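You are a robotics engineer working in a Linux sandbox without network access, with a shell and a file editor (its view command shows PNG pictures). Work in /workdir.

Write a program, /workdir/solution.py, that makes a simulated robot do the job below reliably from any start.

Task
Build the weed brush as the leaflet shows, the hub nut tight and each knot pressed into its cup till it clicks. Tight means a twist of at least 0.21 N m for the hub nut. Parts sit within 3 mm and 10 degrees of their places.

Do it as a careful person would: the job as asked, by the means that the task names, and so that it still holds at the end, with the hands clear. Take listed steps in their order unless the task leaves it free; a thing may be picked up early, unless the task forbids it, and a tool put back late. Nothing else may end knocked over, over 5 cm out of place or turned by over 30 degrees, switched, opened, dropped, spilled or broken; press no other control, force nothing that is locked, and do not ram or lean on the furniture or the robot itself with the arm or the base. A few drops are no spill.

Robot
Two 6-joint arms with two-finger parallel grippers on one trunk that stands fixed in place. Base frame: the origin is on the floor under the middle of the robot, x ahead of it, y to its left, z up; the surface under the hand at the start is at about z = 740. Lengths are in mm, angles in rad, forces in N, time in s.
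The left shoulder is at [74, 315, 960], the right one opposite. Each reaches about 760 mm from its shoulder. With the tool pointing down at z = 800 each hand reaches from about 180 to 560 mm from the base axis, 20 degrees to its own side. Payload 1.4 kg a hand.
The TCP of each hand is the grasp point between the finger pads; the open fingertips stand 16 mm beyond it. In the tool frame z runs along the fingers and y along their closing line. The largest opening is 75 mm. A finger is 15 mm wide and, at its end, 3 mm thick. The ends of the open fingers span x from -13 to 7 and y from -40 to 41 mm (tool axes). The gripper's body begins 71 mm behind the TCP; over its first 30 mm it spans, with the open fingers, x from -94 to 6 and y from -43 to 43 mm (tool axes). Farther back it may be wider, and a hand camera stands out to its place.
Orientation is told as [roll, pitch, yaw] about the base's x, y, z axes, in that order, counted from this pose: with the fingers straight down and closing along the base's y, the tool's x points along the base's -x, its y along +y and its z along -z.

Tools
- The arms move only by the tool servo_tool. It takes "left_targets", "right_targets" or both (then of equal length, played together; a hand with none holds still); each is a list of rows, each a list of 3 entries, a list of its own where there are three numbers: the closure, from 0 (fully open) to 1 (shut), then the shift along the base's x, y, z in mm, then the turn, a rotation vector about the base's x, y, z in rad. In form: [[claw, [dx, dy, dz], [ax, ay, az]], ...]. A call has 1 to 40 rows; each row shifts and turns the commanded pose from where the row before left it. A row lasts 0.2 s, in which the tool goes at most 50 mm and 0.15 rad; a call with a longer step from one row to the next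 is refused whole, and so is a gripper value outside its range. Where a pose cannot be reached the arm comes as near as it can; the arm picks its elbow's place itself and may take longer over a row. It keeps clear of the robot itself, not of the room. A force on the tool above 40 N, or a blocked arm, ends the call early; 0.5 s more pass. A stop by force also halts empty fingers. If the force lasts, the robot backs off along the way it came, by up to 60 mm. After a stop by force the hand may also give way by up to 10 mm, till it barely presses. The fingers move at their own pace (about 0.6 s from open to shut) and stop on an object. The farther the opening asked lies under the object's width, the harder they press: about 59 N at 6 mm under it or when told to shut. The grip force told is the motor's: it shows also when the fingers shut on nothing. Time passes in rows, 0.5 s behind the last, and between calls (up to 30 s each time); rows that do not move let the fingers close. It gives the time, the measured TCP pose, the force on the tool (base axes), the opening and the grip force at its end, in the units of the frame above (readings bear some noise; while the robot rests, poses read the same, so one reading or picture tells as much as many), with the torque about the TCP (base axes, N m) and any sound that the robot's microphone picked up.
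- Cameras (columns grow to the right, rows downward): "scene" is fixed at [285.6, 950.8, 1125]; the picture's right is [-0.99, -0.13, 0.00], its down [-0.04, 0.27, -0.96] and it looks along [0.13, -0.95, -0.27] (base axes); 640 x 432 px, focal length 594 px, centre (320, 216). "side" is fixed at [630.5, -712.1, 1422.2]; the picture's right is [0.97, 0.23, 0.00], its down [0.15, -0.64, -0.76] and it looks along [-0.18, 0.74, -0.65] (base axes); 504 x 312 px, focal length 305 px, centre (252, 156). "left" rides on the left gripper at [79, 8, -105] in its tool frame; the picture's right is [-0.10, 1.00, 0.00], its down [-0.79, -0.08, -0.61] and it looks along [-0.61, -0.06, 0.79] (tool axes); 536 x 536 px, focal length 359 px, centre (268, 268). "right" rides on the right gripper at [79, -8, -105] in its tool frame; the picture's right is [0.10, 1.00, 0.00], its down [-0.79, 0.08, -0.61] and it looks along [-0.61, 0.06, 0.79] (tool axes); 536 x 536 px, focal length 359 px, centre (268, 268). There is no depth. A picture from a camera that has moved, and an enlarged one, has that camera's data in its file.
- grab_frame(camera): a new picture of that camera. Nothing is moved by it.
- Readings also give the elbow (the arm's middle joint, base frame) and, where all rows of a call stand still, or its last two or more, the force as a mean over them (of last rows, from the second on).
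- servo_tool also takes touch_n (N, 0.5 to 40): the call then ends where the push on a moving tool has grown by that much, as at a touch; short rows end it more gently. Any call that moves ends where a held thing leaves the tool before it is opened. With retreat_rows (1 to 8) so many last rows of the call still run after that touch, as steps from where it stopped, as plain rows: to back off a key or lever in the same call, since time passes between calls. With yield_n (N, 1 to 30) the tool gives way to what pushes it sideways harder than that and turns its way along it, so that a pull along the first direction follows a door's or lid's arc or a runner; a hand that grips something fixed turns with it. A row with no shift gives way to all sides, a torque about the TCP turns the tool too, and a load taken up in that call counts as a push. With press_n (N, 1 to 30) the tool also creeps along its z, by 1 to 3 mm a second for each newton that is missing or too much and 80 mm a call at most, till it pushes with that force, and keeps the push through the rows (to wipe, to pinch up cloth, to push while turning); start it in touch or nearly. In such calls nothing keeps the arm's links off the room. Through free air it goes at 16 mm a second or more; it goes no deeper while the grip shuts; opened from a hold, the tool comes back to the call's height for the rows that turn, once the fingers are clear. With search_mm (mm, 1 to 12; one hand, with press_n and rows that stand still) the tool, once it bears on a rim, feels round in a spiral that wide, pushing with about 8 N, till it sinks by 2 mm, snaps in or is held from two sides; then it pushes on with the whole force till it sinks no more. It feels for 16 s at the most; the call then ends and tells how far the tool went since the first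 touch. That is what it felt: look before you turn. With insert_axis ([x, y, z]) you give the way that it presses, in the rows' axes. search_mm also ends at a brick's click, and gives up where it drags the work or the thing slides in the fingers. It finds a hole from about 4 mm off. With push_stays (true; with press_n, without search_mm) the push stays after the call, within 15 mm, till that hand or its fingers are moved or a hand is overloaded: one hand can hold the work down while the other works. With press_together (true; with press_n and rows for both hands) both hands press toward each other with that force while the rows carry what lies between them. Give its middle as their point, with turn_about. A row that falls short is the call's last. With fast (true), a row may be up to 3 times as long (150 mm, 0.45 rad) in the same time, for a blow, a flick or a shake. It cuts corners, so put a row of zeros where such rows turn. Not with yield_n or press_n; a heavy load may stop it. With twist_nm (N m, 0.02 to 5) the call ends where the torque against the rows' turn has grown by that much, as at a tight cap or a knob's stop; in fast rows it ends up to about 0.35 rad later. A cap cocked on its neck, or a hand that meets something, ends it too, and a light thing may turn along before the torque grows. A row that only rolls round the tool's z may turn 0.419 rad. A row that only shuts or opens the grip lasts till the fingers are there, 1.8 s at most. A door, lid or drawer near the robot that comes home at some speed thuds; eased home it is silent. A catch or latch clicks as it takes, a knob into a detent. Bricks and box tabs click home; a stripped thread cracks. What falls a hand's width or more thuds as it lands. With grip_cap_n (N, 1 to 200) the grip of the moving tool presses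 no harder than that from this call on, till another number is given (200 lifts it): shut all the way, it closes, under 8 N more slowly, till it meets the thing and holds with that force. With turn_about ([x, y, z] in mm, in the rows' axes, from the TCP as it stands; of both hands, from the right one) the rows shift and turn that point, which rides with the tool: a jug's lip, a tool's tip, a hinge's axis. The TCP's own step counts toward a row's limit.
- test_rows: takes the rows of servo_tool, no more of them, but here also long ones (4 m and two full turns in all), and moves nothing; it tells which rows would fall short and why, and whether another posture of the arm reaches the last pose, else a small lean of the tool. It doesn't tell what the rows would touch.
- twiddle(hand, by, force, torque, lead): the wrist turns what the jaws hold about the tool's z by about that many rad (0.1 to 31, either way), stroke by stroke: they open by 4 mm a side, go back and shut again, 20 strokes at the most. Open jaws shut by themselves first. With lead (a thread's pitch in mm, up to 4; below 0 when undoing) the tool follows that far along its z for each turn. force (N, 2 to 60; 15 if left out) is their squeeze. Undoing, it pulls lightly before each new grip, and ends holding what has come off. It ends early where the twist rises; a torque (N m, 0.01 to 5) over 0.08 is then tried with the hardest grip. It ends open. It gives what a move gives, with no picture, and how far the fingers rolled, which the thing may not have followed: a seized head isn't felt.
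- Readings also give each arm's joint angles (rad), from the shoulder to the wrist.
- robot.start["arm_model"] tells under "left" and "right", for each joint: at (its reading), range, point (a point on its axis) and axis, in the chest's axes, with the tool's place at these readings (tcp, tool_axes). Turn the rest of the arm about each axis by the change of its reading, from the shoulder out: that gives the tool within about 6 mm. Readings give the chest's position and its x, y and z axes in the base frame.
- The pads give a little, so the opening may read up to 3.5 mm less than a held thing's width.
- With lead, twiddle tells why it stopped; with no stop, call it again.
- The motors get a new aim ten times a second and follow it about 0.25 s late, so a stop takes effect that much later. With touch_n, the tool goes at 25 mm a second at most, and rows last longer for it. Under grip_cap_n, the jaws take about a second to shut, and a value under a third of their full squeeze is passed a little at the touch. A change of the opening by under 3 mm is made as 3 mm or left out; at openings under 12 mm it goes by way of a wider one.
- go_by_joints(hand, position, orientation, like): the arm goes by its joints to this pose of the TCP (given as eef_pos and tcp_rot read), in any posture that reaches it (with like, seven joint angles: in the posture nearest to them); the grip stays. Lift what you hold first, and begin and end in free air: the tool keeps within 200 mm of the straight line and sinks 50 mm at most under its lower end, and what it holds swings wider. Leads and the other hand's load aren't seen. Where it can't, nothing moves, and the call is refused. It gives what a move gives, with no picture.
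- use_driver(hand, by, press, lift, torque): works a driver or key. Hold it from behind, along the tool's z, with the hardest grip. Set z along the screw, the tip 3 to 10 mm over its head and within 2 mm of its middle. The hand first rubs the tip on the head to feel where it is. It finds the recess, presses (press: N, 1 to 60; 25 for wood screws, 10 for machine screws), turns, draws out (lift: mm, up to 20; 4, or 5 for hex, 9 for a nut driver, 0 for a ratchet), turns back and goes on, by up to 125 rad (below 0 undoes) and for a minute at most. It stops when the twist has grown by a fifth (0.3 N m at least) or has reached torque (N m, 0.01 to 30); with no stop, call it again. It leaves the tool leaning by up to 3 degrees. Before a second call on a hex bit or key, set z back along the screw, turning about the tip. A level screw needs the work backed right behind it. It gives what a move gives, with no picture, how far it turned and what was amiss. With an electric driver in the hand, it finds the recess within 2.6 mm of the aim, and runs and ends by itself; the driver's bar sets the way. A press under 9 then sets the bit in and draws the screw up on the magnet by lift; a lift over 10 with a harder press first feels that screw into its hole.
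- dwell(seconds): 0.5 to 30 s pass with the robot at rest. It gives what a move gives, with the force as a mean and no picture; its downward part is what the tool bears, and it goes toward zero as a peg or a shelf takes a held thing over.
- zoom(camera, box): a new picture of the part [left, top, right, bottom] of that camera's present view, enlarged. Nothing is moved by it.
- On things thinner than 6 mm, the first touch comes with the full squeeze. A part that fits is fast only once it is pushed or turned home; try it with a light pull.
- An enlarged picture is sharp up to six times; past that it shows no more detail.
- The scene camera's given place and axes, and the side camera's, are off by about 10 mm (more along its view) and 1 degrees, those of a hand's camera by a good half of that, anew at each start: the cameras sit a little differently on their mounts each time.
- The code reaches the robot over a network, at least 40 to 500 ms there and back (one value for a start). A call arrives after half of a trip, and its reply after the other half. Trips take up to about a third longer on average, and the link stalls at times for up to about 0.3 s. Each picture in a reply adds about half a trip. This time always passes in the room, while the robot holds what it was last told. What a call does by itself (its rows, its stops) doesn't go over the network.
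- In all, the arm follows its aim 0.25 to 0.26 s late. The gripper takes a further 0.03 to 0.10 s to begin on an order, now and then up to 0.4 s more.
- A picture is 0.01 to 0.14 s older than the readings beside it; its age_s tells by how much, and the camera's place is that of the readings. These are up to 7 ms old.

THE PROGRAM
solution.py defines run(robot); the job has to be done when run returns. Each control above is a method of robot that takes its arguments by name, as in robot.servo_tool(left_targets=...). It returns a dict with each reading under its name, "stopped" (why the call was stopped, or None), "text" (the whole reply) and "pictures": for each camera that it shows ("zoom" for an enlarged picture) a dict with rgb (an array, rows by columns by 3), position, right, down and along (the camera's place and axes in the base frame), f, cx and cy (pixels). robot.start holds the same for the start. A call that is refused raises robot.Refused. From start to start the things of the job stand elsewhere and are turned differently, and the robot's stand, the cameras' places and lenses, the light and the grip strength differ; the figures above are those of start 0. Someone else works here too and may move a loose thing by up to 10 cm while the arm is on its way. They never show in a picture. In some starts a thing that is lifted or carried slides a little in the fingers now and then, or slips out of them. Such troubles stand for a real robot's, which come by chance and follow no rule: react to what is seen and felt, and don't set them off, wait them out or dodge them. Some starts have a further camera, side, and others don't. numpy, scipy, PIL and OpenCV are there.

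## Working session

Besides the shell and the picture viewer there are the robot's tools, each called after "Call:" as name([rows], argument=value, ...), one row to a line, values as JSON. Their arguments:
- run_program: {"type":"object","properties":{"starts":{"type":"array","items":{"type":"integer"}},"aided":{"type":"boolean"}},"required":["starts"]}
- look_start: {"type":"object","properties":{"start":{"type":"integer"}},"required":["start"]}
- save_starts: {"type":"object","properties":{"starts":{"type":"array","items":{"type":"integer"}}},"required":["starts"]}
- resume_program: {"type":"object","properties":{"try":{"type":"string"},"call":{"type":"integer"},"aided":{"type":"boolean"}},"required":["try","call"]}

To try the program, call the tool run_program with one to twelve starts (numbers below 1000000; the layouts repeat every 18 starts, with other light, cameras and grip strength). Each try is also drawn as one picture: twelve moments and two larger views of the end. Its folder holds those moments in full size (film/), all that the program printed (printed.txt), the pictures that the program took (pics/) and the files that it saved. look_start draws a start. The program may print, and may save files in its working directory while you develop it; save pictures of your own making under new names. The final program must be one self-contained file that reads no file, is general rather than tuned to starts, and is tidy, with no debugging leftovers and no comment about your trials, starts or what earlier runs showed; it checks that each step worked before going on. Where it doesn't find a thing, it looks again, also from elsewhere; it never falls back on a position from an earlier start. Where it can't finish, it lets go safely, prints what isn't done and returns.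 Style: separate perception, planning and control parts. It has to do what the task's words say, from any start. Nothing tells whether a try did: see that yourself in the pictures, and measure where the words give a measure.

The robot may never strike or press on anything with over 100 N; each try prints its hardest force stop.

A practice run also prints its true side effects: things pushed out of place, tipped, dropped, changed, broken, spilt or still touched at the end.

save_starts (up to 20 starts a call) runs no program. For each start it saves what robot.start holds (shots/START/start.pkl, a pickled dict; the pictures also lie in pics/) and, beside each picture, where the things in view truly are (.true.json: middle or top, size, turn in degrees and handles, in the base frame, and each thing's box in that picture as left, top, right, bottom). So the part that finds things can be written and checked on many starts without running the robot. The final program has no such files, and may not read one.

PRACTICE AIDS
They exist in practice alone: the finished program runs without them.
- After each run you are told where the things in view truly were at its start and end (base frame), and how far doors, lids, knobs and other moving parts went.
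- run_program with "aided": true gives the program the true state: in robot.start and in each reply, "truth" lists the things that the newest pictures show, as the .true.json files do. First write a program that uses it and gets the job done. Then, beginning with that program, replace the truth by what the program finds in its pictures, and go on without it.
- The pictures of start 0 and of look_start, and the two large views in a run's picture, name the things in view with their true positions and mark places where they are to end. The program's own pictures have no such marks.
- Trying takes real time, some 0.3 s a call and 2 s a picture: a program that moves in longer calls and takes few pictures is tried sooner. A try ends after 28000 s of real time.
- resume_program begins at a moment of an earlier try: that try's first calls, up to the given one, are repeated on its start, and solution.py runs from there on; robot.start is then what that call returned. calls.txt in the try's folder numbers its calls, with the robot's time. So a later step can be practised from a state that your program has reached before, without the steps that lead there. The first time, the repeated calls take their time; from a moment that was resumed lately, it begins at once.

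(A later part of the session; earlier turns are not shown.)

```bash
cd /workdir && cat src/15_bench.py src/40_plan.py src/50_moves.py
```

```text
# ---- the parts and the bench as solids -----------------------------------------------

def corner_distance(*gaps):
    """Signed distance to a solid, from the signed gaps to its faces along square directions."""
    return np.sqrt(sum(np.maximum(gap, 0) ** 2 for gap in gaps)) + np.minimum(functools.reduce(np.maximum, gaps), 0)


def round_distance(shape, foot, axis, points):
    """Signed distance of points from a round part."""
    heights, radii = OUTLINES[shape].T
    offset = points - foot
    height = offset @ axis
    radius = np.sqrt(np.maximum((offset ** 2).sum(-1) - height ** 2, 0))
    return corner_distance(radius - np.interp(height, heights, radii), abs(height - heights[-1] / 2) - heights[-1] / 2)


@dataclass(eq=False)
class Part:
    """A part where it was last seen. Its axis runs from its foot (a knot's ferrule) to its head."""
    shape: str
    foot: np.ndarray
    axis: np.ndarray
    colour: str = ""
    corner: np.ndarray = None    # the hub: direction of a corner of its hexagon
    fitted: bool = False
    clearness: float = 0.0       # with which it last showed
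    failures: int = 0
    tried: tuple = ()            # tool poses from which the fingers did not get it
    tones: tuple = ()            # a knot: its colour against the wood's, in each picture

    @property
    def name(self):
        return f"{self.colour} {self.shape}".strip()

    @property
    def length(self):
        return OUTLINES[self.shape][-1, 0]

    @property
    def middle(self):
        return self.at(self.length / 2)

    def at(self, height):
        return self.foot + np.multiply.outer(height, self.axis)

    def distance(self, points):
        return round_distance(self.shape, self.foot, self.axis, points)

    def surface(self, step=8.0, around=10):
        """Points on the part's side."""
        heights = np.linspace(0, self.length, int(np.ceil(self.length / step)) + 1)
        angles = np.arange(around) * 2 * np.pi / around
        ring = np.c_[np.cos(angles), np.sin(angles)] @ np.array(across(self.axis))
        radii = np.interp(heights, *OUTLINES[self.shape].T)
        return (self.at(heights)[:, None] + radii[:, None, None] * ring).reshape(-1, 3)

    def moved(self, motion):
        """A copy that a rigid motion has carried along."""
        corner = None if self.corner is None else motion[:3, :3] @ self.corner
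        return replace(self, foot=carry(motion, self.foot), axis=motion[:3, :3] @ self.axis, corner=corner)


class Bench:
    """The board and the disc as they stand, and the parts that are not in a hand."""

    def __init__(self, board):
        self.board, self.disc = board, board.copy()
        self.parts = []

    @property
    def marks(self):
        return np.r_[carry(self.disc, CUPS), carry(self.board, HOLES)]

    def listed(self, shape):
        return [part for part in self.parts if part.shape == shape]

    def free_cups(self, colour):
        feet = [knot.foot for knot in self.listed("knot") if knot.fitted]
        return [cup for cup, place in enumerate(carry(self.disc, CUPS))
                if CUP_COLOURS[cup] == colour and all(np.linalg.norm(foot - place) > 25 for foot in feet)]

    def move_disc(self, motion):
        """Notes a motion of the disc, and with it of the parts that are fitted."""
        self.disc = motion @ self.disc
        self.parts = [part.moved(motion) if part.fitted else part for part in self.parts]

    def on_board(self, points):
        """Points in the board's axes: x, y and the height over the board."""
        local = carry(inverse(self.board), points)
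        return local[..., 0], local[..., 1], local[..., 2] + CUP_TOP

    def ground(self, points):
        """Signed distance from the table and the board."""
        x, y, z = self.on_board(points)
        middle, half = (BOARD_HIGH + BOARD_LOW) / 2, (BOARD_HIGH - BOARD_LOW) / 2
        return np.minimum(z + BOARD_THICKNESS, corner_distance(abs(x - middle[0]) - half[0], abs(y) - half[1], z))

    def fixture(self, points):
        """Signed distance from the racks, the pegs and the disc with its cups and spindle."""
        x, y, z = self.on_board(points)
        rack = corner_distance(abs(x - RACKS[0, 0]) - RACK_HALF[0], abs(abs(y) - RACKS[0, 1]) - RACK_HALF[1],
                               z - RACK_THICKNESS)
        peg = corner_distance(np.hypot(abs(x) - PEG[0], abs(y) - PEG[1]) - 4, z - 11)
        local = carry(inverse(self.disc), points)
        radius, angle = np.hypot(local[..., 0], local[..., 1]), np.arctan2(local[..., 1], local[..., 0])
        inner = radius < 78.5
        ring = np.where(inner, 56.0, 101.0)
        apart = np.where(inner, wrap(angle - np.pi / 6, np.pi / 3), wrap(angle, np.pi / 6))
        to_cup = np.sqrt(np.maximum(radius ** 2 + ring ** 2 - 2 * radius * ring * np.cos(apart), 0))
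        return functools.reduce(np.minimum, [
            rack, peg, corner_distance(radius - DISC_RADIUS, z - CUP_TOP + CUP_HEIGHT),
            corner_distance(to_cup - CUP_RADIUS, z - CUP_TOP), corner_distance(radius - 9, z - SPINDLE_TOP)])

    def surroundings(self, points):
        """Distance from the leaflet, from whatever lies beyond the board's ends, and from the robot's trunk."""
        x, y, z = self.on_board(points)
        leaflet = corner_distance((145 + 0.45 * z - x) / 1.1, abs(y) - 260, z - 260)
        beyond = corner_distance(455 + 0.15 * z - abs(y), z - 130)
        trunk = corner_distance(points[..., 0] - 155, abs(points[..., 1]) - 430, abs(points[..., 2] - 830) - 35)
        return functools.reduce(np.minimum, [leaflet, beyond, trunk])

    def support(self, points):
        """Signed distance from all that a part can rest on."""
        return np.minimum(self.ground(points), self.fixture(points))

    def level(self, points):
        """Height of the flat surface under points: the table, the board, a rack or the disc."""
        x, y, z = self.on_board(points)
        board = (x > BOARD_LOW[0]) & (x < BOARD_HIGH[0]) & (abs(y) < BOARD_HIGH[1])
        rack = (abs(x - RACKS[0, 0]) < RACK_HALF[0]) & (abs(abs(y) - RACKS[0, 1]) < RACK_HALF[1])
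        return BOARD_Z + np.select([np.hypot(x, y) < DISC_RADIUS, rack, board],
                                   [CUP_TOP - CUP_HEIGHT + 1, RACK_THICKNESS, 0], -BOARD_THICKNESS)

    def others(self, points, parts=None, reach=25.0):
        """Signed distance from some or all of the parts, up to a reach."""
        flat = points.reshape(-1, 3)
        distance = np.full(len(flat), reach)
        low, high = flat.min(0), flat.max(0)
        for part in self.parts if parts is None else parts:
            middle, radius = part.middle, part.length / 2 + 22 + reach
            if (middle + radius > low).all() and (middle - radius < high).all():
                near = np.flatnonzero(((flat - middle) ** 2).sum(1) < radius ** 2)
                distance[near] = np.minimum(distance[near], part.distance(flat[near]))
        return distance.reshape(points.shape[:-1])

# ======================================================================================
# Planning: where to look from, how to grip, and what is in the way
# ======================================================================================

def rest_pose(model):
    """Where a hand waits, clear of the work and of the other hand."""
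    heading = SIDE[model.hand] * 25 * DEG
    place = model.linkage.base + [240 * np.cos(heading), 240 * np.sin(heading), 20]
    return pose(leaning(heading), place)


def aimed_pose(model, target, distance, lean=0.0, roll=0.0, tip=0.0, sight=(-0.28, 0.0, 0.96)):
    """A tool pose that has a target at a distance from the camera, along a line of sight (tool axes)."""
    place = target
    for _ in range(6):
        rotation = leaning(model.heading_to(place), lean, roll, tip)
        tool = pose(rotation, target - rotation @ (distance * unit(sight) + model.mount[:3, 3]))
        place = tool[:3, 3] - rotation @ model.linkage.hand
    return tool


def calibration_poses(model, middle):
    """Varied views of the disc, the far ones first."""
    side = SIDE[model.hand]
    wishes = [(400, 12, 0, 0), (340, 15, 50, -12), (310, 20, 95, -20), (320, 25, 40, 15),
              (300, 32, 0, 0), (300, 25, -45, -12), (320, 20, -95, 15), (250, 15, -15, 0)]
    poses = []
    for distance, lean, roll, tip in wishes:
        for extra in range(0, 30, 3):
            tool = aimed_pose(model, middle, distance, (lean + extra) * DEG, side * roll * DEG, side * tip * DEG)
            tool[2, 3] = max(tool[2, 3], BOARD_Z + 130)
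            if model.slack(tool) > 8 * DEG:
                poses.append(tool)
                break
    return poses


def viewing_pose(model, target, distance, roll=0.0):
    """The steepest view of a target that the arm reaches, or None."""
    for lean in range(-15, 55, 3):
        tool = aimed_pose(model, target, distance, lean * DEG, roll)
        if model.slack(tool) > 6 * DEG:
            return tool
    return None


def survey_spots(hand, board, offset=(0, 0)):
    """Overlapping spots on a hand's half of the board, in the order of one sweep."""
    rows = [(-175, (350, 215, 70)), (-50, (100, 240, 380)), (75, (350, 215, 75))]
    return [carry(board, [x + offset[0], SIDE[hand] * (y + offset[1]), -CUP_TOP]) for x, columns in rows for y in columns]


def side_glance(bench, model, tool, point, balls):
    """A tool pose that sees a point from another side than a given one does, or None."""
    for step in (22, -22, 14, -14):
        for axis in (0, 1):
            aside = nudged(backed(tool, 25), np.r_[step * DEG * tool[:3, axis], 0, 0, 0], point)
            if model.slack(aside) > 4 * DEG and min(room(bench, limb_balls(model, aside, balls))) > 15:
                return aside
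    return None


# ---- from hand to hand ---------------------------------------------------------------

@dataclass
class Handover:
    giver: np.ndarray    # tool pose
    grip: Grip           # the taker's


def sphere_points(count):
    """Directions spread evenly over a sphere."""
    z = np.linspace(-1, 1, count + 2)[1:-1]
    return ring(np.arange(count) * 137.508)[0] * np.sqrt(1 - z ** 2)[:, None] + z[:, None] * UP


def meeting_cost(taker, giver_balls, held, tool, opening):
    """How near two hands come, and how much the giver hides the knot; all is given in the giver's tool frame."""
    balls = hand_balls(taker, opening)
    gap = min(gap_between(placed(shifted(backed(tool, taking), giving * UP), balls), giver_balls)
              for taking, giving in ((0, 0), (25, 0), (APPROACH, 0), (0, 20), (0, 50)))
    eye = carry(backed(tool, APPROACH), taker.told_mount[:3, 3])
    sight = eye + np.linspace(0, 0.85, 12)[:, None] * (held.middle - eye)
    hiding = shortfall(gap_between(np.c_[sight, np.zeros(12)], giver_balls), 12)
    return 0.02 * shortfall(gap, 20) ** 2 + 0.02 * hiding ** 2 + shortfall(tool[2, 2], 0) if gap > 8 else np.inf


def plan_handover(bench, giver, taker, held, width, seat, angles, angle_costs):
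    """Where one hand presents a knot and how the other takes it by a seat, or None."""
    count, opening = 24, seat.width + 20
    spins = np.arange(count) * 2 * np.pi / count
    giver_balls = hand_balls(giver, width + 12)
    takings = [(grip_poses(held, seat, spin, angles[index]), angles[index], angle_costs[index])
               for index in np.flatnonzero(np.isfinite(angle_costs)) for spin in spins]
    costs = np.array([cost + meeting_cost(taker, giver_balls, held, tool, opening) for tool, _, cost in takings])
    best_spins = np.argsort(costs.reshape(-1, count), axis=1)[:, [0, 2, 5, 9]]
    chosen = [index for index in (best_spins + np.arange(0, len(costs), count)[:, None]).ravel() if np.isfinite(costs[index])]
    if not chosen:
        return None
    turns = np.concatenate([aligning(held, Part("knot", -axis * held.length / 2, axis), spins) for axis in sphere_points(110)])
    places = np.array(list(itertools.product((330, 390, 450, 510), (-70, 0, 70), [BOARD_Z + 135])))
    aside = 4.0 * (bench.level(places) < BOARD_Z) + 0.5 * (np.linalg.norm(places[:, :2] - bench.disc[:2, 3], axis=1) < 130)
    presented = np.concatenate([shifted(turns, place) for place in places])
    own = posture_cost(giver, presented) + np.repeat(aside, len(turns)) + 2 * shortfall(-presented[:, 2, 2], 0.3)
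    few = np.argsort(own)[:min(np.isfinite(own).sum(), 2000)]
    taken = presented[few][:, None] @ np.array([takings[index][0] for index in chosen])
    total = own[few, None] + costs[chosen] + posture_cost(taker, taken) + 2 * shortfall(-taken[..., 2, 2], 0.3)
    for row, column in zip(*np.unravel_index(np.argsort(total, None)[:min(np.isfinite(total).sum(), 300)], total.shape)):
        giving, taking = presented[few[row]], taken[row, column]
        ways = [np.array([tool, backed(tool, APPROACH)]) for tool in (giving, taking)]
        limbs = [limb_balls(model, way, hand_balls(model, opening)) for model, way in zip((giver, taker), ways)]
        if (min(np.min(room(bench, limb)) for limb in limbs) > 12
                and all(model.slack(way).min() > 6 * DEG for model, way in zip((giver, taker), ways))
                and min(gap_between(arm_balls(giver, giving), limbs[1][0]),
                        gap_between(arm_balls(taker, taking), limbs[0][0])) > 10):
            return Handover(giving, Grip(taker.hand, seat, takings[chosen[column]][1], taking, opening, total[row, column]))
    return None


# ---- through the air -----------------------------------------------------------------

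def curve(corners, count):
    """A Bezier curve of joint angles."""
    share = np.linspace(0, 1, count)[:, None]
    points = [np.tile(corner, (count, 1)) for corner in corners]
    while len(points) > 1:
        points = [(1 - share) * a + share * b for a, b in zip(points, points[1:])]
    return points[0]


def ways_out(model, angles):
    """Joint readings toward which a route may first leave a pose, from the least to the most roundabout."""
    tool = model.true_tool(angles)
    shoulder, elbow = -np.eye(6)[1] * DEG, np.eye(6)[2] * DEG
    ways = [model.angles_for(aside) if model.slack(aside) > 0 else angles + lift * shoulder
            for aside, lift in ((shifted(tool, 55 * UP), 8), (shifted(tool, 110 * UP), 16), (shifted(backed(tool, 70), 50 * UP), 20))]
    return ways + [angles + 26 * shoulder, angles + 35 * shoulder + 22 * elbow]


def plan_route(bench, model, start, goal, balls, obstacle):
    """Joint readings on a clear way from those at the start to a tool pose, or None. obstacle is the other arm."""
    end, home = model.angles_for(goal), model.angles_for(rest_pose(model))
    outs, ins = ways_out(model, start), ways_out(model, end)
    detours = [[]] + [[outs[first]] * count + middle + [ins[last]] * count for first, last, count, middle in (
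        (0, 0, 1, []), (1, 1, 1, []), (1, 1, 2, []), (2, 2, 2, []), (1, 2, 2, []), (2, 1, 2, []), (3, 3, 2, []),
        (1, 1, 3, []), (4, 4, 2, []), (1, 1, 3, [home] * 2), (2, 2, 2, [home] * 3), (4, 4, 2, [home] * 3))]
    best, best_margin = None, -np.inf
    for detour in detours:
        path = curve([start] + detour + [end], 48)
        limbs = limb_balls(model, model.true_tool(path), balls)
        gaps = np.min([*room(bench, limbs), [gap_between(limb[::2], obstacle) - 10 for limb in limbs]], axis=0)
        gone = np.r_[0, np.cumsum(np.linalg.norm(np.diff(limbs[..., :3], axis=0), axis=2).min(1))]
        wanted = np.minimum(np.minimum(gaps[0] + 0.15 * gone, gaps[-1] + 0.15 * (gone[-1] - gone)) - 2, 16)
        margin = (gaps - wanted).min()
        if margin > best_margin and (gaps > np.minimum(wanted, 6) - 2).all() and model.linkage.slack(path[8:-8]).min() > 0:
            best, best_margin = path, margin
        if best_margin > 0:
            break
    return best


# ---- the hub and the nut ---------------------------------------------------------------

def seated_hub(bench):
    return Part("hub", bench.disc[:3, 3] - HUB_DEPTH * UP, UP, corner=bench.disc[:3, 0])


def nut_at(bench, height):
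    """The nut on the spindle, at a height over its seat."""
    return Part("nut", seated_hub(bench).at(15 + height), UP)


def plan_carry(bench, models, part, goal, seat):
    """The best grip by which one hand can take a part and set it down at its goal, or None."""
    grips = []
    for model in models.values():
        if part.corner is None:
            leans = lean_costs(bench, model, goal, seat)

            def placing(tools, angles):
                return leans[np.searchsorted(LEANS, angles)]
        else:
            def placing(tools, angles):
                goals = np.array([aligning(part.moved(inverse(tool)), goal, fitting_spins(part)) for tool in tools])
                return placing_costs(bench, model, goals, seat.width, 40).min(1) + ((angles - 15 * DEG) / (25 * DEG)) ** 2
        grips += ways_to_pick(bench, model, part, seat, LEANS, placing)[:1]
    return min(grips, key=lambda grip: grip.cost, default=None)


def longest_stroke(bench, model, tools):
    """The longest run of usable poses among some that go once round the nut, clockwise."""
    angles = model.rough_angles(tools)
    usable = np.isfinite(placing_costs(bench, model, tools, NUT_HEAD.width + 6, 5)) & (model.slack(tools) > 6 * DEG)
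    usable &= (angles[:, 2] > 45 * DEG) & (abs(angles[:, 4]) < 50 * DEG)
    order = np.roll(np.arange(len(tools)), -usable.argmin())
    runs = [list(run) for good, run in itertools.groupby(order, usable.__getitem__) if good]
    return tools[max(runs, key=len, default=[])]


STROKE_STEP = 3 * DEG
CLOCKWISE = -STROKE_STEP * np.arange(120)


def plan_strokes(bench, models):
    """The hand that turns the nut farthest in one stroke, and its poses along that stroke at the nut's seat."""
    strokes = [(name, longest_stroke(bench, model, grip_poses(nut_at(bench, 0), NUT_HEAD, CLOCKWISE, lean)), lean)
               for name, model in models.items() for lean in LEANS[:9]]
    return max(strokes, key=lambda stroke: len(stroke[1]) - 0.4 * stroke[2] / DEG)[:2]


def places_to_lay(bench, part):
    """Resting poses that are free for a part that has to be put down, the roomiest first."""
    spots = level_spots(bench, 30.0)
    spots = spots[(spots[:, 2] >= BOARD_Z) & (np.linalg.norm(spots - bench.disc[:3, 3], axis=1) > DISC_RADIUS + 35)]
    spots = spots[np.ptp(bench.level(spots[:, None] + 36 * ring(np.arange(0, 360, 45))[0]), axis=1) < 1]
    if part.shape == "knot":
        holes = bench.marks[len(CUPS):] - RACK_THICKNESS * UP
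        feet = np.r_[holes, np.repeat(spots, 8, axis=0)]
        axes = np.r_[np.tile(UP, (len(holes), 1)), np.tile(ring(np.arange(0, 360, 45))[0], (len(spots), 1))]
        feet = feet - 30 * axes * [1, 1, 0]
    else:
        feet, axes = spots, np.tile(UP, (len(spots), 1))
    places = [replace(part, foot=foot, axis=axis, corner=None) for foot, axis in zip(*settled(bench, part.shape, feet, axes))]
    spare = np.array([bench.others(place.at(np.linspace(0, part.length, 4)), reach=45).min() for place in places])
    return [places[index] for index in np.argsort(-spare, kind="stable") if spare[index] > 30]


def watching_pose(bench, model, point, limb, other_eye):
    """A pose from which a hand sees a point past the other arm, and from another side than that arm's camera; or None."""
    best, least = None, np.inf
    for distance, lean, tip in itertools.product((290, 350), range(5, 50, 10), (0, 14, -14, 28, -28)):
        tool = aimed_pose(model, point, distance, lean * DEG, 0.0, tip * DEG)
        sight = unit(carry(tool, model.mount[:3, 3]) - point)
        line = point + np.outer(np.arange(20, 220, 10), sight)
        free = min(bench.others(line).min(), gap_between(np.c_[line, np.zeros(len(line))], limb))
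        own = limb_balls(model, tool, hand_balls(model, FULL_OPENING))
        gap = min(gap_between(own, limb), 2 * min(room(bench, own)) + 20)
        cost = (0.3 * posture_cost(model, tool) + 8 * (unit(sight[:2]) @ unit((other_eye - point)[:2])) ** 2
                + ((sight[2] - 0.7) / 0.2) ** 2 + 0.04 * shortfall(free, 14) ** 2 + 0.002 * shortfall(gap, 70) ** 2)
        if gap > 35 and cost < least:
            best, least = tool, cost
    return best
```

```bash
cd /workdir && cat src/45_grips.py src/70_scout.py
```

```text
# ---- the hand as a solid -------------------------------------------------------------

def finger_points():
    """Points on a finger's two faces, with y counted from its pad."""
    levels, back, inner, outer = [-70, -48, -14, 16], [-94, -56, -28, -5], [2, 2, 0.7, 0], [24, 23, 8.5, 3]
    points = []
    for z in (16, 11, 5, -2, -10, -19, -28, -38, -48, -59):
        start = np.interp(z, levels, back)
        for x in np.linspace(start, 6, int(np.clip(2.6 - start / 11, 3, 6))):
            points += [[x, np.interp(z, levels, face), z] for face in (inner, outer)]
    return np.array(points)


FINGER_POINTS = finger_points()
TIP_CORNERS = np.array(list(itertools.product((-5.0, 6.0), (0.0, 3.0), [FINGER_TIP])))
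# Balls (x, y, z, radius) that fill the gripper's body, its motor and the camera's bar.
BODY_BALLS = np.array([[x, y, -86, 20] for x in np.linspace(-81, -7, 4) for y in (-30, 0, 30)]
                      + [[-44, 0, z, 35] for z in (-115, -140)] + [[x, 0, -123, 12] for x in (0, 20, 40, 60)])


def paired(points, opening):
    """Points of one finger, on both fingers at an opening."""
    points = points + [0, opening / 2, 0]
    return np.r_[points, points * [1, -1, 1]]


def hand_balls(model, opening):
    """The hand in its tool frame, as balls."""
    fingers = paired(FINGER_POINTS, opening)
    camera = carry(model.told_mount, list(itertools.product((-6, 6), (-6, 6), (-14, -26))))
    return np.r_[np.c_[fingers, np.zeros(len(fingers))], BODY_BALLS, np.c_[camera, np.full(8, 10.0)]]


def part_balls(part):
    points = part.surface()
    return np.c_[points, np.zeros(len(points))]


def placed(tools, balls):
    """Balls given in the tool frame, at tool poses."""
    centres = balls[:, :3] @ np.swapaxes(tools[..., :3, :3], -1, -2) + tools[..., None, :3, 3]
    return np.concatenate([centres, np.broadcast_to(balls[:, 3:], centres.shape[:-1] + (1,))], -1)


def arm_balls(model, tools):
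    """The forearm and the wrist at tool poses, as balls."""
    elbow, wrist, flange = model.linkage.joints_at(model.linkage.solve(tools))
    centres = np.stack([elbow + share * (wrist - elbow) for share in (0.25, 0.5, 0.75, 1)] + [flange], -2)
    return np.concatenate([centres, np.full(centres.shape[:-1] + (1,), 50.0)], -1)


def limb_balls(model, tools, balls):
    return np.concatenate([placed(tools, balls), arm_balls(model, tools)], -2)


def gap_between(first, second):
    """The least distance between two sets of balls."""
    return (cdist(first[:, :3], second[:, :3]) - first[:, 3:] - second[:, 3]).min()


def room(bench, balls, but=(), floor=True):
    """For sets of balls: the least distance to what is fixed, and to loose parts; both up to 25 mm."""
    centres, radii = balls[..., :3], balls[..., 3]
    fixed, loose = np.full((2,) + radii.shape, 25.0)
    low = centres[..., 2] - radii < BOARD_Z + 100
    if low.any():
        points, spare = centres[low], radii[low]
        standing = [part for part in bench.parts if part.fitted]
        fixed[low] = np.minimum(bench.support(points) if floor else bench.fixture(points),
                                bench.others(points, [part for part in standing if part not in but], 75)) - spare
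        loose[low] = bench.others(points, [part for part in bench.parts if part not in [*but, *standing]], 75) - spare
    some = np.s_[..., ::3, :]
    around = np.minimum((bench.surroundings(centres[some]) - radii[..., ::3]).min(-1),
                        (bench.surroundings(centres[..., -32:, :]) - radii[..., -32:]).min(-1))
    return np.minimum(np.minimum(fixed.min(-1), around - 4), 25), np.minimum(loose.min(-1), 25)


def backed(tools, distance):
    """Tool poses drawn back along the fingers."""
    return shifted(tools, -distance * tools[..., :3, 2])


# ---- grips ---------------------------------------------------------------------------

@dataclass(frozen=True)
class Seat:
    """A place to hold a part by: its height over the foot, its width, and the spot on the pads that meets it."""
    height: float
    width: float
    pad: tuple


FERRULE = Seat(11.5, 14.0, (-1, 0, 9.5))
HEAD = Seat(52.0, 24.5, (0, 0, 7))
HUB_RIM = Seat(8.5, 44.0, (0, 0, 10))
NUT_HEAD = Seat(15.0, 30.0, (0, 0, 10))
LEANS = np.arange(5, 51, 5) * DEG
# The angles of grips on a knot that leave its other end free for the other hand.
SIDE_ON = {FERRULE: np.r_[np.arange(-160, -64, 5), np.arange(85, 161, 5)] * DEG,
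           HEAD: np.r_[np.arange(-100, -29, 5), np.arange(50, 131, 5)] * DEG}
APPROACH = 65.0


@dataclass
class Grip:
    """A way for a hand to take a part. The angle is that between the part's axis and the way back along the fingers."""
    hand: str
    seat: Seat
    angle: float
    tool: np.ndarray
    opening: float
    cost: float


def grip_poses(part, seat, spins, angles):
    """Tool poses with the pads on a seat, spun about the part's axis and leant from it."""
    rotation = np.column_stack([*across(part.axis), part.axis]) @ leaning(spins, angles)
    return pose(rotation, part.at(seat.height) - rotation @ seat.pad)


def shortfall(value, wanted):
    return np.maximum(wanted - value, 0)


def posture_cost(model, tools):
    """How awkward tool poses are for an arm; infinite out of reach."""
    angles = model.rough_angles(tools)
    slack = model.linkage.slack(angles) / DEG
    cost = 0.02 * shortfall(slack, 10) ** 2 + (angles[..., 4] / (45 * DEG)) ** 2 + 0.4 * (angles[..., 5] / (90 * DEG)) ** 2
    return np.where(slack > 1.5, cost + (shortfall(angles[..., 2], 60 * DEG) / (18 * DEG)) ** 2, np.inf)


def crowding_cost(fixed, loose):
    """How tight a place is; infinite where the hand would hit something."""
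    cost = 0.25 * shortfall(fixed, 5) ** 2 + 0.12 * shortfall(loose, 5) ** 2
    return np.where((fixed > 0.3) & (loose > -4), cost, np.inf)


def lifted_clear(bench, tools, seat, opening):
    """How far tool poses must rise for the fingertips to clear the ground, shut, and nearly to clear it, open."""
    gaps = [bench.ground(placed(tools, np.c_[paired(TIP_CORNERS, width), np.zeros(8)])[..., :3]).min(-1) - wanted
            for width, wanted in ((seat.width, 0.8), (opening, -1.2))]
    return shortfall(np.minimum(*gaps), 0)


def bite(tools, part, seat):
    """How far the fingertips reach past a part's axis."""
    across_part = unit(np.cross(tools[:, :3, 1], part.axis))
    across_part *= np.sign((across_part * tools[:, :3, 2]).sum(1, keepdims=True))
    corners = placed(tools, np.c_[TIP_CORNERS, np.zeros(4)])[..., :3] - part.at(seat.height)
    return np.einsum("tcx,tx->tc", corners, across_part).max(1)


# Ways to straddle a part: the gaps to its two sides, and how much higher than usual.
STRADDLES = [(6, 6, 0), (4, 4, 0), (5, 5, 2.5), (2, 5, 0), (5, 2, 0), (2.5, 2.5, 0), (5, 5, 4.5), (2, 5, 2.5), (5, 2, 2.5),
             (0, 5, 0), (5, 0, 0), (0, 5, 2.5), (5, 0, 2.5)]


def ways_to_pick(bench, model, part, seat, angles, extra=None):
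    """A hand's grips on a resting part, the best first. extra gives further costs for tool poses and their angles."""
    spins, angles = (grid.ravel() for grid in np.meshgrid(np.arange(0, 360, 5) * DEG, angles))
    tools = grip_poses(part, seat, spins, angles)
    cost = posture_cost(model, tools) + np.where(tools[:, 2, 2] < -0.4, 2.5 * tools[:, 2, 1] ** 2, np.inf)
    cost += sum(5.0 * (turn_between(tools, tool) < 35 * DEG) for tool in part.tried)
    keep = np.isfinite(cost)
    tools, angles, cost = tools[keep], angles[keep], cost[keep]
    if extra and len(tools):
        cost = cost + extra(tools, angles)
    keep = np.argsort(cost)[:min(np.isfinite(cost).sum(), 400)]
    tools, angles, cost = tools[keep], angles[keep], cost[keep]
    lying = abs(part.axis[2]) < 0.7
    grips = []
    for first, second, higher in STRADDLES:
        opening = seat.width + first + second
        tried = shifted(tools, (first - second) / 2 * tools[:, :3, 1])
        rise = lifted_clear(bench, tried, seat, opening) + higher
        tried = shifted(tried, rise[:, None] * UP)
        depth = bite(tried, part, seat) if lying else 7 - rise
        base = cost + 0.12 * (6 - min(first, second)) ** 2 + np.where(depth > 2, 0.35 * shortfall(depth, 6) ** 2, np.inf)
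        keep = np.flatnonzero(base < min([grip.cost for grip in grips], default=np.inf))
        balls = hand_balls(model, opening)
        rough = base[keep] + crowding_cost(*room(bench, placed(tried[keep], balls), [part], floor=False))
        for index in keep[np.argsort(rough)[:min(np.isfinite(rough).sum(), 8)]]:
            total = base[index] + approach_cost(bench, model, part, tried[index], balls)
            if np.isfinite(total):
                grips.append(Grip(model.hand, seat, angles[index], tried[index], opening, float(total)))
    return sorted(grips, key=lambda grip: grip.cost)


def renewed_grip(bench, model, part, grip):
    """The best grip near a planned one on a part that has been seen anew, or None."""
    def straying(tools, _):
        turned = turn_between(tools, grip.tool) / DEG
        return np.where(turned < 30, (turned / 12) ** 2, np.inf)

    return next(iter(ways_to_pick(bench, model, part, grip.seat, [grip.angle], straying)), None)


def approach_cost(bench, model, part, tool, balls):
    """How tight the hand's way to a grip is; infinite if it is barred."""
    way = np.array([backed(tool, distance) for distance in (0, 4, 9, 18, 30, 45, APPROACH)] + [shifted(tool, 16 * UP)])
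    limb = limb_balls(model, way, balls)
    fixed, loose = room(bench, limb, [part], floor=False)
    body = room(bench, limb[0, 2 * len(FINGER_POINTS):], [part])[0]
    return crowding_cost(min(fixed.min(), body), loose.min()) if np.isfinite(posture_cost(model, way).max()) else np.inf


def placing_costs(bench, model, tools, width, rise):
    """The cost of setting a part down at tool poses, from so far above, and of letting go."""
    cost = posture_cost(model, tools) + 0.5 * posture_cost(model, shifted(tools, rise * UP))
    keep = np.isfinite(cost)
    if keep.any():
        way = np.stack([tools[keep], backed(tools[keep], 25)])
        fixed, loose = room(bench, placed(way, hand_balls(model, width + 10)))
        cost[keep] += crowding_cost(fixed.min(0), loose.min(0) - 2)
    return cost


def lean_costs(bench, model, goal, seat):
    """For each of the leans, the cost of setting a part down at its goal with that grip."""
    spins, angles = np.meshgrid(np.arange(0, 360, 5) * DEG, LEANS)
    costs = placing_costs(bench, model, grip_poses(goal, seat, spins, angles), seat.width, 25)
    return costs.min(1) + ((LEANS - 15 * DEG) / (25 * DEG)) ** 2


def aligning(held, goal, spins):
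    """Tool poses that bring a part, given in the tool frame, to its goal, spun about the axis."""
    frames = [np.column_stack([first, np.cross(part.axis, first), part.axis]) for part in (goal, held)
              for first in [across(part.axis)[0] if held.corner is None else unit(part.corner)]]
    rotation = frames[0] @ about(2, spins) @ frames[1].T
    return pose(rotation, goal.foot - rotation @ held.foot)


def fitting_spins(held):
    return np.arange(0, 360, 3 if held.corner is None else 60) * DEG


def best_placing(bench, model, held, goal, width, rise, near=None):
    """The best tool pose for setting a held part down at its goal, or None. near is a pose to keep to."""
    tools = aligning(held, goal, fitting_spins(held))
    costs = placing_costs(bench, model, tools, width, rise)
    if near is not None:
        costs += (turn_between(tools, near) / (3 * DEG)) ** 2
    return tools[costs.argmin()] if np.isfinite(costs.min()) else None


def between_pads(part, seat):
    """A part's pose in the tool frame after the pads have centred it and turned it into their plane."""
    axis = unit(part.axis * [1, 0, 1])
    corner = None if part.corner is None else unit(part.corner - axis * (part.corner @ axis))
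    return replace(part, foot=part.at(seat.height) * [1, 0, 1] - seat.height * axis, axis=axis, corner=corner)


# ---- which knot goes where, by which hands --------------------------------------------

def other_hand(name):
    return HANDS[name == HANDS[0]]


@dataclass
class Errand:
    """A knot's way to a cup: the first grip, then the seats by which the hands take it from each other in turn."""
    knot: Part
    cup: int
    grip: Grip
    passes: tuple
    leans: np.ndarray    # the costs of the leans for the last hand
    cost: float


def seated_knot(bench, cup):
    return Part("knot", carry(bench.disc, CUPS[cup]) - CUP_DEPTH * UP, UP)


def errands_for(bench, models, knot, cup, leans, picks):
    """The ways to bring one knot to one cup; picks keeps the grips that do not depend on the cup."""
    for name, model in models.items():
        own, other = leans[name], leans[other_hand(name)]
        if knot.axis[2] > 0.5 and np.isfinite(own.min()):
            grips = ways_to_pick(bench, model, knot, HEAD, LEANS, lambda _, angles: own[np.searchsorted(LEANS, angles)])
            if grips:
                yield Errand(knot, cup, grips[0], (), own, grips[0].cost)
                continue
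        for seat, passes, last in ((FERRULE, (HEAD,), other), (HEAD, (FERRULE, HEAD), own)):
            if np.isfinite(last.min()):
                if (knot, name, seat) not in picks:
                    picks[knot, name, seat] = ways_to_pick(bench, model, knot, seat, pick_angles(knot, seat), end_on_cost)
                for grip in picks[knot, name, seat][:1]:
                    yield Errand(knot, cup, grip, passes, last, grip.cost + last.min() + 2.5 * len(passes) - 1.5)


def end_on_cost(_, angles):
    """How awkward it is to pass on a knot that points away from the hand."""
    return (shortfall(125 * DEG, abs(angles)) / (18 * DEG)) ** 2


def pick_angles(knot, seat):
    return LEANS if seat is HEAD and knot.axis[2] > 0.8 else SIDE_ON[seat]


def next_errand(bench, models, knots, cups):
    """The best errand to the hardest of some cups that can be served, or None."""
    leans = {cup: {name: lean_costs(bench, model, seated_knot(bench, cup), HEAD) for name, model in models.items()}
             for cup in cups}
    picks, best = {}, None
    for cup in sorted(cups, key=lambda cup: -sum(min(costs.min(), 12) for costs in leans[cup].values())):
        for knot in knots:
            for errand in errands_for(bench, models, knot, cup, leans[cup], picks):
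                errand.cost += 3 * knot.failures
                if best is None or errand.cost < best.cost:
                    best = errand
        if best:
            return best
    return None


# ======================================================================================
# The job, first half: getting to know the arms and the bench
# ======================================================================================

class Scout:
    """Moves the hands about the bench and keeps the list of what lies on it."""

    def __init__(self, robot):
        self.rig = Rig(robot)
        self.hands = self.rig.hands
        self.models = {name: hand.model for name, hand in self.hands.items()}
        self.bench = None
        self.surveys = 0

    def partner(self, hand):
        return self.hands[other_hand(hand.name)]

    def move(self, hand, goal, rest=0):
        """Takes a hand to a pose on a way that is clear of the bench and of the other arm."""
        path = plan_route(self.bench, hand.model, hand.angles, goal, hand.balls, self.partner(hand).limb)
        if path is None:
            raise Trouble(f"the {hand.name} hand finds no clear way")
        hand.follow(path, rest=rest)

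    def send_home(self, hand):
        home = rest_pose(hand.model)
        if hand.off(home) > 30:
            self.move(hand, home)

    def reach(self, hand, goal, rest=0):
        """Takes a hand to a pose after the other has made room."""
        self.send_home(self.partner(hand))
        self.move(hand, goal, rest)

    # ---- calibration

    def seek_disc(self, hand):
        """Looks along the bench, from high up, until the disc shows."""
        for x, y in itertools.product((480, 400, 580), (0, 150, -150)):
            spot = np.array([x, y, BOARD_Z])
            poses = [aimed_pose(hand.model, spot, 430, lean * DEG) for lean in range(5, 50, 5)]
            reachable = [tool for tool in poses if hand.model.slack(tool) > 5 * DEG]
            if reachable:
                hand.swing(reachable[0], rest=2)
                view = hand.look()
                found = find_disc(view, spot)
                if found:
                    return view, found[0]
        raise Trouble("the disc is not to be seen")

    def prepare(self):
        """Learns from the disc, the racks and the fingers where the hands truly are, then finds the parts."""
        self.rig.servo({name: hand.rows(hand.swing_path(rest_pose(hand.model))) for name, hand in self.hands.items()})
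        views, mounts = [], {}
        for name, hand in self.hands.items():
            view, disc = self.seek_disc(hand)
            own = [view]
            for tool in calibration_poses(hand.model, disc[:3, 3]):
                hand.swing(tool, rest=2)
                own.append(hand.look())
            hand.swing(shifted(hand.tool, 50 * UP), rest_pose(hand.model))
            hand.model.mount = mounts[name] = fit_mount(own)
            views += own
        views = [view for view in views if place_by_disc(view, disc)]
        for name in HANDS:
            if sum(view.model.hand == name for view in views) < 4:
                raise Trouble(f"the {name} camera does not show the disc well enough")
        board = face_board(views[::2], disc)
        sightings = list(filter(None, (sight_board(view, board) for view in views)))
        board = calibrate(self.models, mounts, sightings, board)
        views = self.sweep(board)
        for view in views:
            align_with_racks(view, board)
            sightings += filter(None, [sight_board(view, board, reach=5)])
        self.bench = Bench(calibrate(self.models, mounts, sightings, board))
        for view in views:
            view.place()
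        review(self.bench, views, level_spots(self.bench, 3.0))

    # ---- looking for parts

    def sweep(self, board):
        """Overlapping pictures of the whole board, each time from other places."""
        offset, distance, roll = [((0, 0), 280, 0), ((35, 45), 265, 35), ((-25, -40), 265, -35)][self.surveys % 3]
        self.surveys += 1
        views = []
        for name, hand in self.hands.items():
            for spot in survey_spots(name, board, offset):
                tool = viewing_pose(hand.model, spot, distance, roll * DEG)
                if tool is not None:
                    hand.swing(tool, rest=3)
                    views.append(hand.look_closely(spot, 125))
            hand.swing(rest_pose(hand.model))
        return views

    def survey(self):
        for hand in self.hands.values():
            hand.set_opening(FULL_OPENING)
            self.send_home(hand)
        review(self.bench, self.sweep(self.bench.board), level_spots(self.bench, 3.0))

    def look_about(self, point):
        """Brings the list up to date round a point where a part went missing."""
        hand = self.hands["left" if point[1] > 0 else "right"]
        hand.set_opening(FULL_OPENING)
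        views = []
        for shift, roll in (([30, 45], 30), ([30, -45], -30), ([-55, 0], 0)):
            spot = np.r_[point[:2] + shift, BOARD_Z]
            tool = viewing_pose(hand.model, spot, 280, roll * DEG)
            if tool is not None:
                self.reach(hand, tool, rest=3)
                views.append(hand.look_closely(spot, 125))
        review(self.bench, views, spots_near(self.bench, point, 135))

    def check_disc(self, hand):
        """Looks at the disc from above and notes how it now lies."""
        middle = self.bench.disc[:3, 3]
        for roll in (0, 40, -40):
            tool = viewing_pose(hand.model, middle, 260, roll * DEG)
            if tool is not None:
                self.reach(hand, tool, rest=4)
                motion = disc_motion(hand.look_closely(middle, 125), self.bench, [], 20)
                if motion is not None:
                    self.bench.move_disc(motion)
                    return
        raise Trouble("the disc's cups are not to be seen")

    def loose(self, shape, colour=""):
        """The listed parts of a kind that are yet to be fitted; knots of unknown colour come in where others lack."""
        parts = [part for part in self.bench.listed(shape) if not part.fitted]
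        return [part for part in parts if part.colour == colour] or [part for part in parts if not part.colour]

    def find(self, shape, colour=""):
        """The loose parts of a kind; looks anew if none is listed."""
        if not self.loose(shape, colour):
            self.survey()
        if not self.loose(shape, colour):
            raise Trouble(f"no loose {colour} {shape} is to be seen")
        return self.loose(shape, colour)
```

```bash
cd /workdir && cat dev/devtools.py dev/e1.py dev/e3.py tmp/dry.py tmp/ed.py tmp/show.sh
```

```text
import sys,pickle,time,os,glob,traceback
os.environ.setdefault('OMP_NUM_THREADS','1'); os.environ.setdefault('OPENBLAS_NUM_THREADS','1')
sys.path.insert(0,'/workdir'); sys.path.insert(0,'/workdir/dev')
import numpy as np, cv2
import lib
from lib import *
np.set_printoptions(precision=2,suppress=True,linewidth=220,legacy='1.25')
class Recorder:
    "wraps the robot; logs calls compactly to out.txt"
    def __init__(s,robot,n=0): s.r=robot; s.start=robot.start; s.Refused=robot.Refused; s.n=n; s.truth=None; s.t=0
    def __getattr__(s,name):
        def f(**k):
            s.n+=1; r=getattr(s.r,name)(**k)
            if r.get('truth'): s.truth=r['truth']['things'] if isinstance(r['truth'],dict) else r['truth']
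            with open('calls.pkl','ab') as o: pickle.dump((s.n,name,k,{a:b for a,b in r.items() if a not in('pictures','text','arm_model')}),o)
            if name in('zoom','grab_frame'): print(f"    #{s.n} {name} {k['camera']}")
            elif 'time_s' in r:
                s.t=r['time_s']; hs=[h for h in HANDS if h+'_targets' in k or k.get('hand')==h]
                extra=[l for l in r['text'].split('\n') if l and l!=r['stopped'] and not l.startswith(('left_','right_','chest','time_s','left joints','right joints'))]
                o={a:b for a,b in k.items() if not a.endswith('targets') and a!='insert_axis'}
                print(f"    #{s.n} t={r['time_s']}",name if name!='servo_tool' else '',*[f"{h[0]}[{len(k.get(h+'_targets',[]))}] p={r[h+'_eef_pos']} F={r[h+'_wrist_force']} Mz={r[h+'_moment'][2]} w={r[h+'_grip_width']}" for h in hs],o or '',r['stopped'] or '',extra or '',flush=True)
            return r
        return f
def begin(robot,n=0):
    sys.stdout=open('out.txt','w',buffering=1); return Recorder(robot,n)
def save_job(job):
    R=job.rig.robot; job.rig.robot=None
    pickle.dump(job,open(f'job_{R.n}.pkl','wb')); job.rig.robot=R; print(f'SAVED job_{R.n} t={R.t} cpu={time.process_time():.0f}')
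def load_job(robot,path):
    job=pickle.load(open('/workdir/runs/'+path+'.pkl','rb')); R=begin(robot,int(path.split('_')[-1])); job.rig.robot=R
    if 'left_eef_pos' in robot.start: job.rig.reply=robot.start
    for h in job.hands.values():
        if not hasattr(h,'strain'): h.strain=np.zeros(6)
        if not hasattr(h.model,'backlash'): h.model.heading,h.model.backlash=h.model.linkage.solve(told_tool(job.rig.reply,h.name))[0],0.0
    return job,R
def job_from_survey(robot,s):
    S=pickle.load(open(glob.glob(f'/workdir/runs/0[12][90]_start{s}/state.pkl')[0],'rb')); R=begin(robot,77); R.start=S['start']; job=Job(R); job.rig.reply=robot.start
    job.models=S['models']
    for n,h in job.hands.items(): h.model=h.finder.model=job.models[n]
    job.bench=Bench(S['disc']); job.surveys=1; review(job.bench,S['views'],level_spots(job.bench,3.0)); return job,R
OFF=np.array([.8,0,.4])
def versus(R,p):
    "a part against the truth of the newest picture"
    L=[t for t in R.truth or [] if t['name'].endswith(p.shape)]
    txt=f"{p.name} {p.middle} ax={p.axis} tilt={np.degrees(np.arccos(np.clip(p.axis[2],-1,1))):.1f}"
    if p.corner is not None: txt+=f" corner={np.degrees(np.arctan2(p.corner[1],p.corner[0]))%60:.1f}"
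    if L:
        t=min(L,key=lambda t:np.linalg.norm(t['centre']-p.middle)); e=p.middle-OFF-t['centre']
        if np.linalg.norm(e)<25: txt+=f" | ERR {e.round(1)} tilt={t.get('tilt')} yaw={t.get('yaw')} {t['name']}"
    return txt
def instrument(R):
    def wrap(cls,name,after=None,before=None):
        f=getattr(cls,name)
        def g(*a,**k):
            if before: before(*a,**k)
            r=f(*a,**k)
            if after: after(r,*a,**k)
            return r
        setattr(cls,name,g)
    wrap(Handler,'inspect',before=lambda j,h,p,g:print('PICK',h.name,p.name,p.middle,p.axis,'seat',g.seat.height,'angle',round(g.angle/DEG),'open',g.opening,'cost',round(g.cost,1)),
         after=lambda r,j,h,p,g:print('  seen',versus(R,p),'q',round(p.clearness,2),'open',r.opening,'cost',round(r.cost,1)))
    wrap(Hand,'take',after=lambda r,h,p,s:print('  take',r,h.opening,'part in tool',p.moved(inverse(h.tool)).at(s.height),p.moved(inverse(h.tool)).axis))
    wrap(lib,'seen_in_hand',after=lambda r,g,*a:print('  inhand q',round(r[1],2),'dfoot',r[0].foot-g.foot,'dtop',r[0].at(g.length)-g.at(g.length),versus(R,r[0])))
    wrap(lib,'disc_motion',after=lambda r,v,b,*a:print('  disc',None if r is None else (carry(r,b.disc[:3,3])[:2].round(1),round(np.degrees(np.arctan2((r@b.disc)[1,0],(r@b.disc)[0,0])),2)),[(t['centre'],t.get('yaw')) for t in R.truth or [] if 'disc' in t['name']]))
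    wrap(Handler,'height_over',after=lambda r,j,h,g:print('  height',round(r,1),'foot off',(h.part.foot-g.foot)[:2],'axis',h.part.axis))
    wrap(Handler,'enter',before=lambda j,h,g,*a,**k:print('ENTER',h.name,g.foot,'lean',round(np.degrees(np.arccos(-h.held.axis[2])))))
    wrap(Handler,'hand_over',before=lambda j,h,s,l:print('PASS from',h.name,'to seat',s.height))
    wrap(Hand,'line',after=lambda r,h,*g,**k:print('      off',(h.tool[:3,3]-g[-1][:3,3]).round(1),round(turn_between(h.tool,g[-1])/DEG,1),'elbow',round(h.angles[2]/DEG)))
def scene_zoom(robot,p,half,pic,cam='scene'):
    C=told_camera(pic); x=(np.array(p)-C[:3,3])@C[:3,:3]; u=x[:2]/x[2]*pic['f']+[pic['cx'],pic['cy']]; s=half*pic['f']/x[2]
    H,W=pic['rgb'].shape[:2]; u=np.clip(u,[s*1.48,s],[W-s*1.48,H-s])
    return robot.zoom(camera=cam,box=[int(u[0]-s*1.48),int(u[1]-s),int(u[0]+s*1.48),int(u[1]+s)])
def load_pic(path):
    import json; from PIL import Image
    j=json.load(open(path[:-4]+'.json')); j['rgb']=np.array(Image.open(path).convert('RGB')); return j
def rectify(v,c,half,step): return sample(v.rgb,v.project(level_grid(c,half,step)))[::-1]
def calls_of(run):
    out=[]
    with open(f'/workdir/runs/{run}/calls.pkl','rb') as f:
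        try:
            while True: out.append(pickle.load(f))
        except EOFError: return out

def go_on(job,R,first=0,last=99):
    "runs the job's steps, saving after each"
    steps=job.steps()
    for k in range(first,min(last,len(steps))):
        print('=====',k,steps[k][0]); ok=job.persist(steps[k][1]); job.step=k+1
        if not ok: print('GAVE UP'); break
        save_job(job)
    job.leave(); print('END t=',R.t,'free',[job.bench.free_cups(c) for c in COLOURS])
def start_number(): return int(os.getcwd().split('start')[-1].split('/')[0])

class Enough(Exception): pass
def limit_troubles(n):
    "ends the try after n troubles"
    count=[0]; f=Trouble.__init__
    def init(self,*a):
        f(self,*a); count[0]+=1; print('!!!',*a,[x.name for x in traceback.extract_stack()[-9:-1] if x.name!='g'])
        if count[0]>n: raise Enough()
    Trouble.__init__=init
def whole(robot,last=99,troubles=8,resume=None):
    try:
        if resume: job,R=load_job(robot,resume)
        else: R=begin(robot); job=Job(R)
        instrument(R); limit_troubles(troubles)
        if not resume: job.prepare(); job.step=0; print('FOUND',[(c,len(job.loose('knot',c))) for c in COLOURS],len(job.bench.parts)); save_job(job)
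        go_on(job,R,job.step,last)
    except Exception: traceback.print_exc(file=sys.stdout)
from devtools import *
def jac(h):
    L=h.model.linkage; q=h.angles; T=L.forward(q); Ts=L.forward(q+1e-4*np.eye(6))
    return np.c_[(Ts[:,:3,3]-T[:3,3])/1e-4/1000, np.array([turn_vector(t[:3,:3]@T[:3,:3].T) for t in Ts])/1e-4]
def tau(h): return jac(h)@np.r_[h.reading('wrist_force'),h.reading('moment')]
def truth_of(R,p,name='knot'):
    t=min([t for t in R.truth if t['name'].endswith(name)],key=lambda t:np.linalg.norm(t['centre']-p)); return np.array(t['centre']),t.get('tilt'),t.get('yaw')
def rep(R,h,goal,tag,pic=True):
    if pic: h.look_closely([goal.at(11.5),h.part.at(40)],22)
    print(tag,'foot-goal',(h.part.foot-goal.foot).round(1),'ax',(h.part.axis[:2]/DEG).round(1),'strain',(h.strain/DEG).round(2),'tau',tau(h).round(2),'truth',truth_of(R,h.part.middle) if pic else '','model',h.part.middle.round(1))
def run(robot):
  try:
    job,R=load_job(robot,'024_start36/job_194'); instrument(R)
    for h in job.hands.values(): h.strain=np.zeros(6)
    e=next_errand(job.bench,job.models,job.find('knot','white'),job.bench.free_cups('white'))
    h=job.pick(e.knot,e.grip); goal=seated_knot(job.bench,e.cup)
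    job.reach(h,shifted(job.placing(h,goal,29),29*UP),rest=4); goal=job.aim(h,goal); job.goal=goal; save_job(job)
    tool=job.placing(h,goal,29,h.tool)
    out=unit((goal.foot-h.model.linkage.base)*[1,1,0]); side=np.cross(UP,out); print('out',out)
    for a,b in [(-5,0),(-3,0),(-2,0),(-1,0),(0,0),(1,0),(2,0),(3,0),(4,0),(0,2),(0,3),(0,-2),(0,-3)]:
        T=shifted(tool,a*out+b*side); print('TRY',a,b)
        h.line(shifted(h.tool,(27-(h.part.foot[2]-goal.foot[2]))*UP),shifted(T,27*UP),speed=0.4)
        h.line(shifted(T,14*UP),speed=0.25,rest=2); rep(R,h,goal,' above')
        h.bear(h.model.angles_for(shifted(T,8*UP))+h.strain_for(-2.5*UP,h.part.foot),speed=0.15); rep(R,h,goal,' down')
    h.line(shifted(h.tool,20*UP),speed=0.4); save_job(job)
  except Exception: traceback.print_exc(file=sys.stdout)
from e1 import *
def probe(robot,job):
    h=job.hands['left']; T=told_tool(job.rig.reply,'left')
    def test(poses):
        rows=[]; a=T
        for b in poses: rows.append([1.0,(b[:3,3]-a[:3,3]).tolist(),turn_vector(b[:3,:3]@a[:3,:3].T).tolist()]); a=b
        print([p[:3,3].tolist() for p in poses],robot.test_rows(left_targets=rows)['text'][:900])
    for y in (0,100):
        Rm=leaning(h.model.heading_to([130,y]),0,0)
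        test([pose(Rm,[230,y,1000]),pose(Rm,[130,y,960]),pose(Rm,[130,y,840])])
    for z in (850,800):
        Rm=leaning(-90*DEG,0,0)
        test([pose(Rm,[280,0,960]),pose(Rm,[280,0,z]),pose(Rm,[140,0,z])])
def run(robot):
  try:
    job,R=load_job(robot,'024_start36/job_194'); instrument(R); limit_troubles(3)
    probe(robot,job)
    f=Hand.bear
    def bear(h,tool,push,**k):
        f(h,tool,push,**k); print('   bear',push,'off',(h.part.foot-h.held.moved(tool).foot).round(1),'ax',(h.part.axis[:2]/DEG).round(1),'strain',(h.strain/DEG).round(2),'tau',tau(h).round(2))
    Hand.bear=bear
    go_on(job,R,4,7)
  except Exception: traceback.print_exc(file=sys.stdout)
"kinematic dry run: perfect robot, no pictures"
import sys; sys.path.insert(0,'/workdir/dev')
from data import *
from scipy.spatial.transform import Rotation
class Fake:
    class Refused(Exception): pass
    def __init__(s,start): s.start=start; s.T={h:told_tool(start,h) for h in HANDS}; s.w={h:75. for h in HANDS}; s.t=0; s.n=0
    def servo_tool(s,**k):
        r={'stopped':None,'text':''}; s.n+=1
        for h in HANDS:
            rows=k.get(h+'_targets')
            if rows:
                assert len(rows)<=40
                for c,d,a in rows:
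                    assert np.linalg.norm(d)<=50 and np.linalg.norm(a)<=0.15,(d,a)
                    s.T[h]=pose(turn(a)@s.T[h][:3,:3],s.T[h][:3,3]+d); s.w[h]=75*(1-c) if c<1 else s.shut(h)
                s.t+=0.2*len(rows)+0.9
                if 'press_n' in k:
                    H=s.job.hands[h]; s.T[h]=shifted(s.T[h],np.array(k['insert_axis'])*max(H.part.foot[2]-s.floor,0)); r['text']='snap'*(k['press_n']>15)
            r[h+'_eef_pos']=s.T[h][:3,3]; r[h+'_tcp_rot']=Rotation.from_matrix(s.T[h][:3,:3]@np.diag([-1,1,-1])).as_euler('xyz'); r[h+'_grip_width']=s.w[h]; r[h+'_wrist_force']=[0,0,0]; r[h+'_moment']=[0,0,.4]
        if k.get('twist_nm') and s.job.nut_turn>37: r['stopped']='torque'
        return r
    def shut(s,h): return s.want[h]
def dry(s):
    S=load(s); models,b=pickle.load(open(f'tmp/bench{s}.pkl','rb')); F=Fake(S['start']); F.want={}; job=Job(F); F.job=job; job.models=models; job.bench=b
    for n,h in job.hands.items(): h.model=models[n]; F.T[n]=h.model.linkage.forward(h.model.angles_for(rest_pose(h.model)))
    job.rig.reply=F.servo_tool(); return job,F
Hand.led=lambda h,p:p
Hand.look_closely=lambda *a:None; lib.review=lambda *a:None; Handler.sight_held=lambda *a,**k:None; lib.disc_motion=lambda *a:None
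_take=Hand.take
def take(h,p,seat): h.rig.robot.want[h.name]=seat.width-1.3; return _take(h,p,seat)
Hand.take=take
_enter=Handler.enter
def enter(j,h,g,*a,**k): j.rig.robot.floor=g.foot[2]; return _enter(j,h,g,*a,**k)
Handler.enter=enter
LAST={}
for nm in ('plan_handover','plan_route'):
    def mk(nm,f):
        def g(*a): LAST[nm]=a; return f(*a)
        return g
    setattr(lib,nm,mk(nm,getattr(lib,nm)))
if __name__=='__main__':
  for s in map(int,sys.argv[1:]):
    job,F=dry(s); t=time.process_time(); out=[]
    for k in job.bench.parts:
        if k.shape=='knot' and not k.colour: k.colour='black'
    for name,step in [('hub',job.fit_hub),('nut',job.set_nut),('tight',job.tighten_nut)]+[(c,lambda c=c,n=n:job.fit_knot(c,n+1)) for c in COLOURS for n in range(6)]:
        if name in COLOURS and not job.loose('knot',name): continue
        try: step()
        except Trouble as e:
            if os.environ.get('STOP'): pickle.dump((job.bench,job.models,{n:(h.angles,h.held,h.opening,h.balls) for n,h in job.hands.items()},LAST),open('tmp/fail.pkl','wb')); raise
            tb=[f.name for f in traceback.extract_tb(e.__traceback__)]; out.append((name,str(e),tb[2:-1]))
            for n,h in job.hands.items(): h.held=None; h.closure=0; F.w[n]=75; F.T[n]=h.model.linkage.forward(h.model.angles_for(rest_pose(h.model)))
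            job.rig.reply=F.servo_tool()
    print(s,'sim',round(F.t),'calls',F.n,'cpu',round(time.process_time()-t),'left',[job.bench.free_cups(c) for c in COLOURS],out,flush=True)
def sub(path,a,b,cnt=1):
    path='/workdir/src/'+path if '/' not in path else path
    s=open(path).read(); assert s.count(a)>=1,(path,a); open(path,'w').write(s.replace(a,b) if cnt==0 else s.replace(a,b,cnt))
def between(path,a,b,new):
    path='/workdir/src/'+path if '/' not in path else path
    s=open(path).read(); i=s.index(a); j=s.index(b,i) if b else len(s); open(path,'w').write(s[:i]+new+s[j:])
#!/bin/bash
# show.sh run from to
sed -n "$2,$3p" /workdir/runs/$1/out.txt | sed -e 's/the commanded pose is now the measured one//; s/stopped in row/STOP/; s/(the readings are from after the stop)//; s/  */ /g' | cut -c1-${4:-190}
```

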